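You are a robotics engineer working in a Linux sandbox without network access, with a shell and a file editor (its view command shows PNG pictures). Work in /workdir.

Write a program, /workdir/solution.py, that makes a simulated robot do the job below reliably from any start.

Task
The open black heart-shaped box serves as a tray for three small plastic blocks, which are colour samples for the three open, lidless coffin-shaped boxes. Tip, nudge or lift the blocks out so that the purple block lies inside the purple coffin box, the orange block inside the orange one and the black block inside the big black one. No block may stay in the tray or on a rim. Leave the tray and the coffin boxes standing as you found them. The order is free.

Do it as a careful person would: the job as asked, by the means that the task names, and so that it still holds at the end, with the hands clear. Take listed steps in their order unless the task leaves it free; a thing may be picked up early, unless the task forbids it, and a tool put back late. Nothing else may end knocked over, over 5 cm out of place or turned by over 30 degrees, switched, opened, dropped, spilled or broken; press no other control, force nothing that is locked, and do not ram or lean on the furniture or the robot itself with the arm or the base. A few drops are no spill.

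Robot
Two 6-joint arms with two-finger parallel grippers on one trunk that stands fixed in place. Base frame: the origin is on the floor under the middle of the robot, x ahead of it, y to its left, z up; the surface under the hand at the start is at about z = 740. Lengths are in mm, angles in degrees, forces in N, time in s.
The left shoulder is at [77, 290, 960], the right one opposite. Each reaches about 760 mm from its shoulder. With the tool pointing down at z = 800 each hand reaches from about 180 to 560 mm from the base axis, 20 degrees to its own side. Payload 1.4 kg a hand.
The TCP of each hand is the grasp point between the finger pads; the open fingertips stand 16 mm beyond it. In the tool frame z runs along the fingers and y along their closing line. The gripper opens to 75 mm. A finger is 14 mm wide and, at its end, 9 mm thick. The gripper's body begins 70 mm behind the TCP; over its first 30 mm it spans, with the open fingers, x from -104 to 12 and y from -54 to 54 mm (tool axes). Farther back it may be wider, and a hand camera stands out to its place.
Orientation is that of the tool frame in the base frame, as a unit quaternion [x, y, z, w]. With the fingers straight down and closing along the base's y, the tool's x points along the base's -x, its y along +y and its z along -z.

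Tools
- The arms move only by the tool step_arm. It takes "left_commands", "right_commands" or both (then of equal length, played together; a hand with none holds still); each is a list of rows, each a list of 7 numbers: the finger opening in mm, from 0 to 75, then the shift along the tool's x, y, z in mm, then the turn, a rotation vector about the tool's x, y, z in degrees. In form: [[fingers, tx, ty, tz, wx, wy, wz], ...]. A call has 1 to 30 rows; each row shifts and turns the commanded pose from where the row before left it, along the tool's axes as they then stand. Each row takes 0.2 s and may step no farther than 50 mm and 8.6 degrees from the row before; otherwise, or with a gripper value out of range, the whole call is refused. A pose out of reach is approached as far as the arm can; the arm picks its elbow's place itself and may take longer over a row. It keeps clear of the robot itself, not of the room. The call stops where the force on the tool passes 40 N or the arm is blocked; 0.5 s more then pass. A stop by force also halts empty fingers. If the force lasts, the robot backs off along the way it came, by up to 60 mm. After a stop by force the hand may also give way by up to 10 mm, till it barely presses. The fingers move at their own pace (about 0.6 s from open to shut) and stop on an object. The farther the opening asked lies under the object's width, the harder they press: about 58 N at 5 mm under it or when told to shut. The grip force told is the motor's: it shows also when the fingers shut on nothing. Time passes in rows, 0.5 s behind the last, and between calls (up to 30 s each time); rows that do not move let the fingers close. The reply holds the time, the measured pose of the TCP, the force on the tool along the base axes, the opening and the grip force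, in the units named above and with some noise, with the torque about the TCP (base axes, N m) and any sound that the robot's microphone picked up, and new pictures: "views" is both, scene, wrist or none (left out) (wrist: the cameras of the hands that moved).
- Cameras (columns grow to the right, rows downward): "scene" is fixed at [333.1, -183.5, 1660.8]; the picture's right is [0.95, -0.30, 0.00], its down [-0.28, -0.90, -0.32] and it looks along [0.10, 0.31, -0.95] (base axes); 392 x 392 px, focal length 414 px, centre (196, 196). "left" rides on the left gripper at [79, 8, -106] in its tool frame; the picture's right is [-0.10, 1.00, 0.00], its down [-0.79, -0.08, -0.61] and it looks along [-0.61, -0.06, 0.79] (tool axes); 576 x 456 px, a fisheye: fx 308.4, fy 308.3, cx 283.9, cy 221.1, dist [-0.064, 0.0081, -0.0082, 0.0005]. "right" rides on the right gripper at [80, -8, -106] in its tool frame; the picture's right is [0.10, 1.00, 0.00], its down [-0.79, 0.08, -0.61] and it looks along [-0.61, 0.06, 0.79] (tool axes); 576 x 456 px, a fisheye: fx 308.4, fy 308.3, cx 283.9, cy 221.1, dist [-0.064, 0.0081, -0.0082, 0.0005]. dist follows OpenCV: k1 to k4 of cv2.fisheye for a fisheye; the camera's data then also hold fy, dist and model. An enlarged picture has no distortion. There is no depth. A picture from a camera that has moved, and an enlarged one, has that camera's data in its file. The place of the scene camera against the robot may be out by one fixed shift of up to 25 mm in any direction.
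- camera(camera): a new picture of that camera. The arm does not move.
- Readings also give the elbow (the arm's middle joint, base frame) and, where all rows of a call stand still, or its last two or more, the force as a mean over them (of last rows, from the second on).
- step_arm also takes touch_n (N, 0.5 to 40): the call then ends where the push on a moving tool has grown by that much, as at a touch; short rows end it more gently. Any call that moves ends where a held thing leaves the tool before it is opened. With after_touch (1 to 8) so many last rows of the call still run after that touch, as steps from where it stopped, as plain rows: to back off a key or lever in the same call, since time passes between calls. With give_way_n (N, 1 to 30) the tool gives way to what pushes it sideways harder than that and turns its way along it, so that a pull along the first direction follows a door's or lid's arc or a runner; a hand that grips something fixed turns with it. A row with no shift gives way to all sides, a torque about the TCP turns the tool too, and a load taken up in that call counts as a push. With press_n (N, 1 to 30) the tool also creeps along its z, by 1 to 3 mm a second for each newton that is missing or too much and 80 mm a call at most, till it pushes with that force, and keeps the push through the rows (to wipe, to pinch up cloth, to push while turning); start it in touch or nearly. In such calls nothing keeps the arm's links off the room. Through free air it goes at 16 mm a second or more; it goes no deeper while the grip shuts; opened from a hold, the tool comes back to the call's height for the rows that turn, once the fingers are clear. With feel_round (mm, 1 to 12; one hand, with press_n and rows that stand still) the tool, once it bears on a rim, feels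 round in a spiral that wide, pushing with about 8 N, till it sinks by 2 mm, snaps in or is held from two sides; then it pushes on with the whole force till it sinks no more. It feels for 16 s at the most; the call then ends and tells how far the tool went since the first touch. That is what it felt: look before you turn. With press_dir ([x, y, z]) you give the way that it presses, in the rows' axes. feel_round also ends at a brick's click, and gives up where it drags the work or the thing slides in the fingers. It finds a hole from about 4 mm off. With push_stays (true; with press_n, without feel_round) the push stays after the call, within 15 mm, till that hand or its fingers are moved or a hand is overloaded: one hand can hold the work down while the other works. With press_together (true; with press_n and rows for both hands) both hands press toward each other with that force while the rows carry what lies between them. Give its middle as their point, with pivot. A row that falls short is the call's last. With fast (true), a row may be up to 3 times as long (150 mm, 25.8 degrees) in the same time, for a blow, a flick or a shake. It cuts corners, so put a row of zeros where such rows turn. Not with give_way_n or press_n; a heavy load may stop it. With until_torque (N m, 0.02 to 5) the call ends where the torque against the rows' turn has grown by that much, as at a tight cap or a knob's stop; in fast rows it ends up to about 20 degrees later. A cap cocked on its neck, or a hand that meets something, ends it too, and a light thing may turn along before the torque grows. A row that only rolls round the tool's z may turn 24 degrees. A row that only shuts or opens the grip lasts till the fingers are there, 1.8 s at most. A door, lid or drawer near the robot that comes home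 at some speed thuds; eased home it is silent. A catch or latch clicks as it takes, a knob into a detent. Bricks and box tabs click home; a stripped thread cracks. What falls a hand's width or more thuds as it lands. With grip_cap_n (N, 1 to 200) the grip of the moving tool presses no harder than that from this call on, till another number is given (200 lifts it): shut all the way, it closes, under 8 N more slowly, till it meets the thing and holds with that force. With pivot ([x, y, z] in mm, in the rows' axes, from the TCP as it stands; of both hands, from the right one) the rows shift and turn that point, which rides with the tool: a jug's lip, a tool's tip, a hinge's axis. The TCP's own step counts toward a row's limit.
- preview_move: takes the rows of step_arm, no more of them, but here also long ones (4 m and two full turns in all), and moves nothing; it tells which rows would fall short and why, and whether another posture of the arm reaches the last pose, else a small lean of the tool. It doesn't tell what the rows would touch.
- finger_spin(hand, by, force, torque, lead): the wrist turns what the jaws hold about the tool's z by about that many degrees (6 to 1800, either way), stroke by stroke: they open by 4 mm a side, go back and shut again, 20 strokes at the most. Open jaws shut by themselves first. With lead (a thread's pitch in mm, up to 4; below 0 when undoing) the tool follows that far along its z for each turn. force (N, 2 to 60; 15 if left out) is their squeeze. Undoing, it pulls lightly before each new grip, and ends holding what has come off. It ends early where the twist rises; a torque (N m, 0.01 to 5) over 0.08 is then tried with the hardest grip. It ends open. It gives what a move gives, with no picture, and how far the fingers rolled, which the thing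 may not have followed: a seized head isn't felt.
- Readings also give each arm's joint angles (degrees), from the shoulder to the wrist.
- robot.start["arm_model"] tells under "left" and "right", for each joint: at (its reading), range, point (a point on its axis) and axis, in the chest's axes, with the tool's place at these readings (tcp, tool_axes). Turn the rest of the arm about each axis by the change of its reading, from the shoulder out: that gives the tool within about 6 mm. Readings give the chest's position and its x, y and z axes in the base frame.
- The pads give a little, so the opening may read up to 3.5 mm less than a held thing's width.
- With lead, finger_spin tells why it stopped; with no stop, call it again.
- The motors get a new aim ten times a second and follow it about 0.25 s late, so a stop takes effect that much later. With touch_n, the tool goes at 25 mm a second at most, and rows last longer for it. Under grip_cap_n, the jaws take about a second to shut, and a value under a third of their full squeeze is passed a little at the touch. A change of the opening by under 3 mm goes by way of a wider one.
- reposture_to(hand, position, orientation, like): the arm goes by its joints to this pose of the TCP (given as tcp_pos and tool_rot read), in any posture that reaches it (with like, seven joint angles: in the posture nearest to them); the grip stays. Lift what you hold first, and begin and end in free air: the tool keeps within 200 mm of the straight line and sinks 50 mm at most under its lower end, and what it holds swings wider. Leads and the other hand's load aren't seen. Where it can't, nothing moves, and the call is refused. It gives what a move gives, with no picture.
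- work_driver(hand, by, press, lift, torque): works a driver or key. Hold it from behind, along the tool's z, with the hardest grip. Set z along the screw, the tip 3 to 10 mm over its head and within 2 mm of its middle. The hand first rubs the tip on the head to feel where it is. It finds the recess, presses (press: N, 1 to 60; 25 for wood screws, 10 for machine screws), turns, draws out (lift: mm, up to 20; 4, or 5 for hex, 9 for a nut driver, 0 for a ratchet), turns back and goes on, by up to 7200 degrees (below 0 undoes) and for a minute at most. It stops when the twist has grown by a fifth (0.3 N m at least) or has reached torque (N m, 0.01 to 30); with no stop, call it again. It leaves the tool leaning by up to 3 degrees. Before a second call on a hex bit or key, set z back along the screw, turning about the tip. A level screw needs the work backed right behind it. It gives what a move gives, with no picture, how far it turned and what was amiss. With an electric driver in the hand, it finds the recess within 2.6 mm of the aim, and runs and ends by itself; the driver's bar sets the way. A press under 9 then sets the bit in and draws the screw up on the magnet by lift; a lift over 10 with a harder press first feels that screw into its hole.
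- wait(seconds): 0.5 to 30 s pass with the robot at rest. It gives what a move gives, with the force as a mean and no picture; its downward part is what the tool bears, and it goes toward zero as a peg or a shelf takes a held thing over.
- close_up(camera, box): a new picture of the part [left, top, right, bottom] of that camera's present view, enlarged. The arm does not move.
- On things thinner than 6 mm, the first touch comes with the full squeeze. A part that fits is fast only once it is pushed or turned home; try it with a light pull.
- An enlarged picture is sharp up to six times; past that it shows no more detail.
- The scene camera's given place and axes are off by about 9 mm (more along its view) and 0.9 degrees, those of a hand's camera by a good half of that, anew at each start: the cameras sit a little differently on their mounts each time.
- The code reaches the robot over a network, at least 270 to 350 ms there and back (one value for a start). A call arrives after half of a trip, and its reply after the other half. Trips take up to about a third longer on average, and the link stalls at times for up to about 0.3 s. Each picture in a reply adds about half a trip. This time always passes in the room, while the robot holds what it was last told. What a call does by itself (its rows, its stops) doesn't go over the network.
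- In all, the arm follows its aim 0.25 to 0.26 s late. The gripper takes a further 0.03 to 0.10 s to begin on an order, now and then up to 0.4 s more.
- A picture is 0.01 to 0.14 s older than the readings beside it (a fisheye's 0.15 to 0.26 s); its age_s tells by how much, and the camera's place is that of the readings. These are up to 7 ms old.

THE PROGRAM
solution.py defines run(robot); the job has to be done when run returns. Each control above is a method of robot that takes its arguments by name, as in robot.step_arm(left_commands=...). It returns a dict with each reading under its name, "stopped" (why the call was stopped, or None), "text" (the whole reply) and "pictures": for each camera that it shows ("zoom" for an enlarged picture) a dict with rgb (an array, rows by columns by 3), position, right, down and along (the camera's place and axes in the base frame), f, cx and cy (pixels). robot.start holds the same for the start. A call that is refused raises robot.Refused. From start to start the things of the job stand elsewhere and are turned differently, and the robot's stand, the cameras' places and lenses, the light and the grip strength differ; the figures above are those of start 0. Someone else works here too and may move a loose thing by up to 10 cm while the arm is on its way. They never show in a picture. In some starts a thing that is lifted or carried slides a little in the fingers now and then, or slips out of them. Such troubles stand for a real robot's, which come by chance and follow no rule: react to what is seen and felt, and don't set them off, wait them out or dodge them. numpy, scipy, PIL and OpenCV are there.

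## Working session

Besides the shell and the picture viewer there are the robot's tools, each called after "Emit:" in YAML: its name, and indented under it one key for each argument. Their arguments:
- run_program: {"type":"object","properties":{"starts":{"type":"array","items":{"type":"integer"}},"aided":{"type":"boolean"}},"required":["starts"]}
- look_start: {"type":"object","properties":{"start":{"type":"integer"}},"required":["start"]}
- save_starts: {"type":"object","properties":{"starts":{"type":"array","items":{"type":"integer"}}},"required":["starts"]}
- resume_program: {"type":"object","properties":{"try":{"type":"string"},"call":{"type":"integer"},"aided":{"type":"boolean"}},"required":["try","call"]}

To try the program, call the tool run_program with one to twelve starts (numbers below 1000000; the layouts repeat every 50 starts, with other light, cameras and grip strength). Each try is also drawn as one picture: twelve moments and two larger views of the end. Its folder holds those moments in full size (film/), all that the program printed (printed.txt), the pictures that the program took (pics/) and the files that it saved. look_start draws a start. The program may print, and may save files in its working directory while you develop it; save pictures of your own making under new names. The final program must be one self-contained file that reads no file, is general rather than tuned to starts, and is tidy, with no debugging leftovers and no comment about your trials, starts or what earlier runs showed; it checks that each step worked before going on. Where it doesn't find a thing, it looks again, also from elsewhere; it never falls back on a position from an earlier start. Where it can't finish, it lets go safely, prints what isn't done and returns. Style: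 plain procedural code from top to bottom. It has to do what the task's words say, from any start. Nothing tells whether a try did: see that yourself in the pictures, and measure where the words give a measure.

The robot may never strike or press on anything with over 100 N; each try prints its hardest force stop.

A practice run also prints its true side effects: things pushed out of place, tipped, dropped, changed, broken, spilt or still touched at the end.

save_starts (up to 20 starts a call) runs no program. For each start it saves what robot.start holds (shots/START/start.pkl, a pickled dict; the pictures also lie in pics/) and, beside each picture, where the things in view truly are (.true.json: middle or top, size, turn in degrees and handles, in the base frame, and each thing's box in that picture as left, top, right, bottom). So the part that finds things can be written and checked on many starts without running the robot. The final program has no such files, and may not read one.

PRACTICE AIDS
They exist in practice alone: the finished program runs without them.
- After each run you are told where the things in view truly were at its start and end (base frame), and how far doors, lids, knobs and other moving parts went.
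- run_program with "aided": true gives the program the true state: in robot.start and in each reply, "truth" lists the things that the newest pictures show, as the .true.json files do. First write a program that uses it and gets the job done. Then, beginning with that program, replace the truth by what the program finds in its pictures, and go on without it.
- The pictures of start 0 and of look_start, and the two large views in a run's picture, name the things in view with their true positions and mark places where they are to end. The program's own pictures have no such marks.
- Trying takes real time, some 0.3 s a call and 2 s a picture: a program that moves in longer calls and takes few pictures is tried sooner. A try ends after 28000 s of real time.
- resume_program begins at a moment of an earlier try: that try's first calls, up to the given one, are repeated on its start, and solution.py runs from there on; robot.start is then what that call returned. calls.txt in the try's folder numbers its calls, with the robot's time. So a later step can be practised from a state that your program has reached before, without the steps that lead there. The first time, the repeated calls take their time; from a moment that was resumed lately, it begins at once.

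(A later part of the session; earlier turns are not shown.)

View /workdir/dev/s4208b.png

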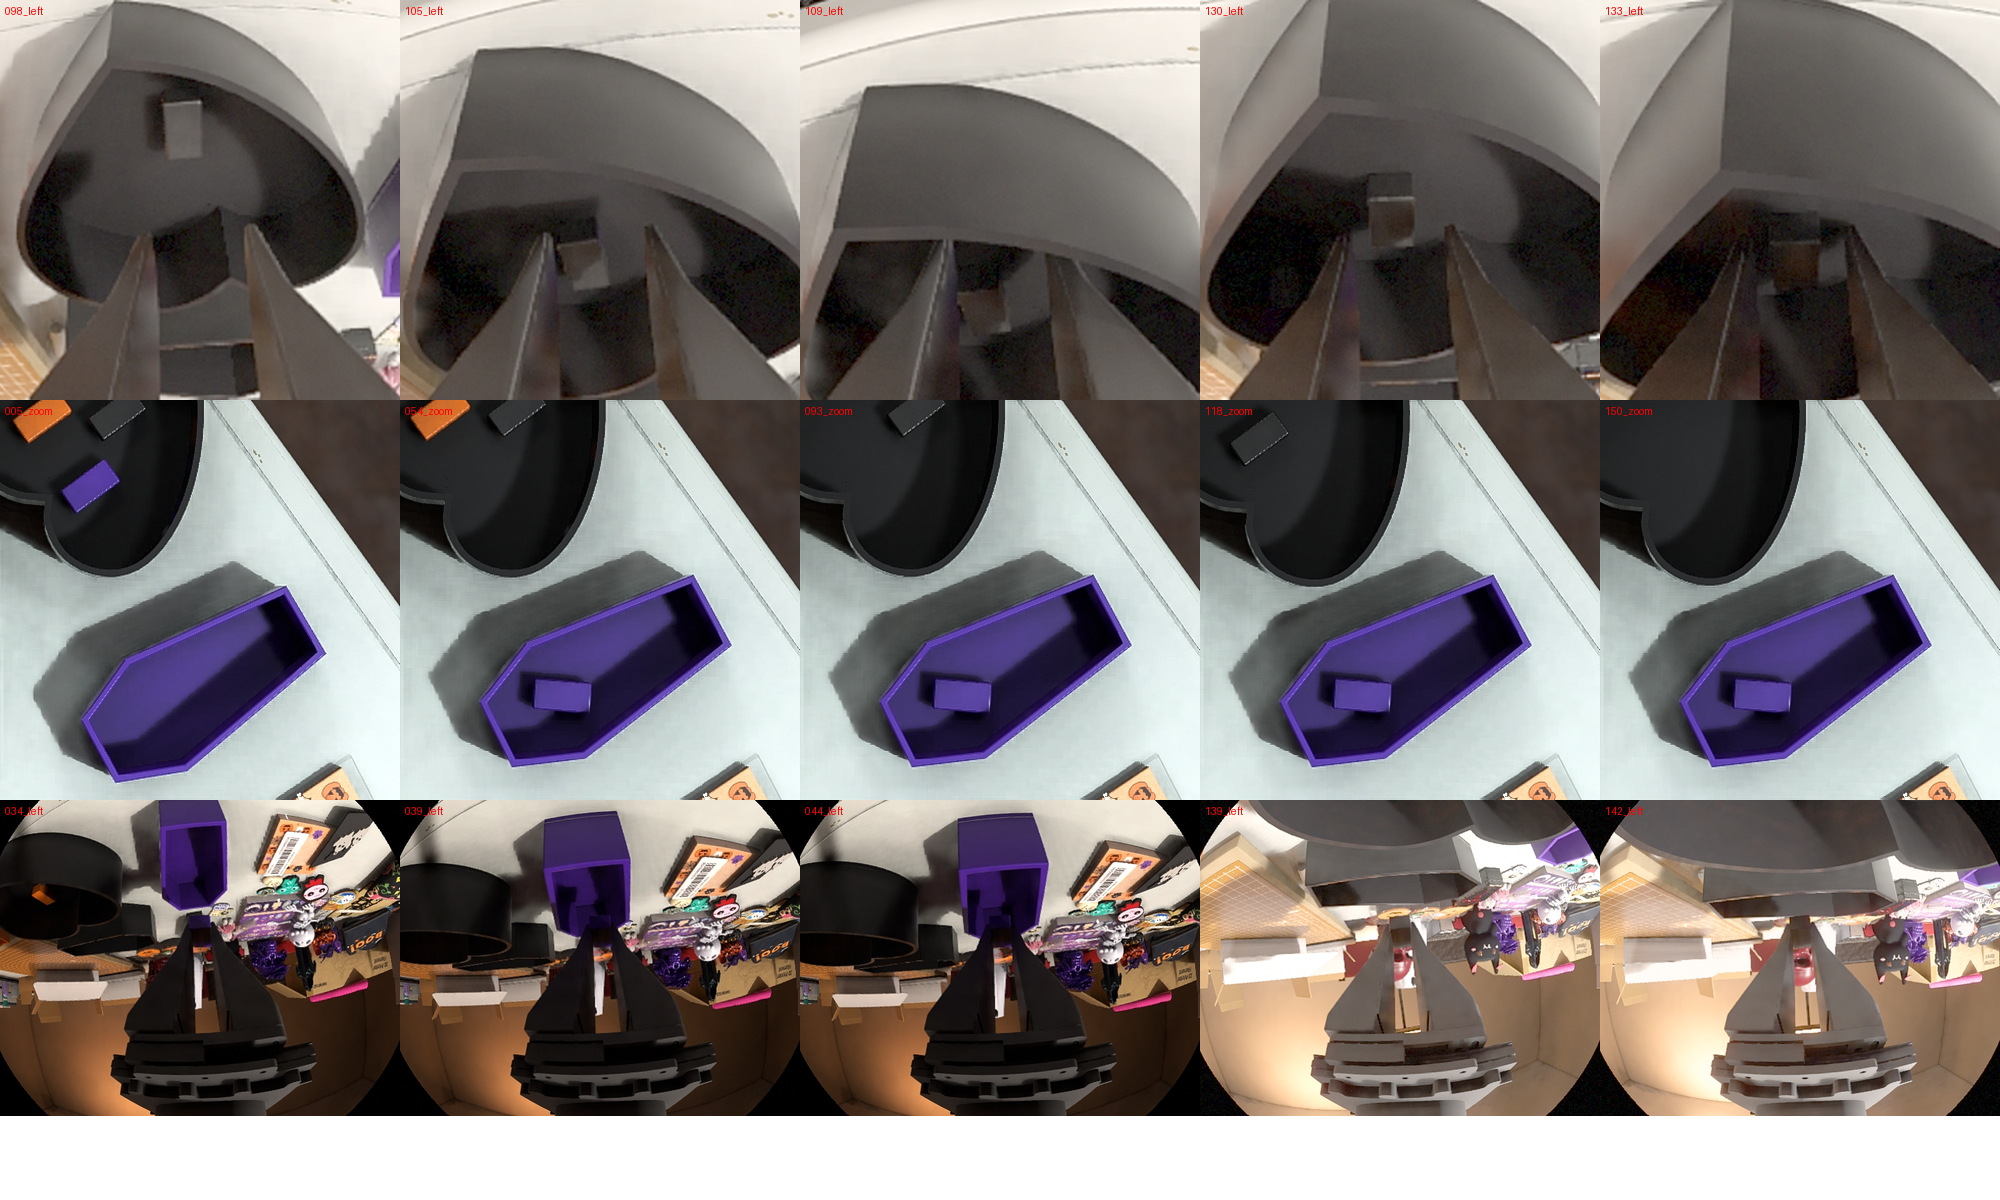

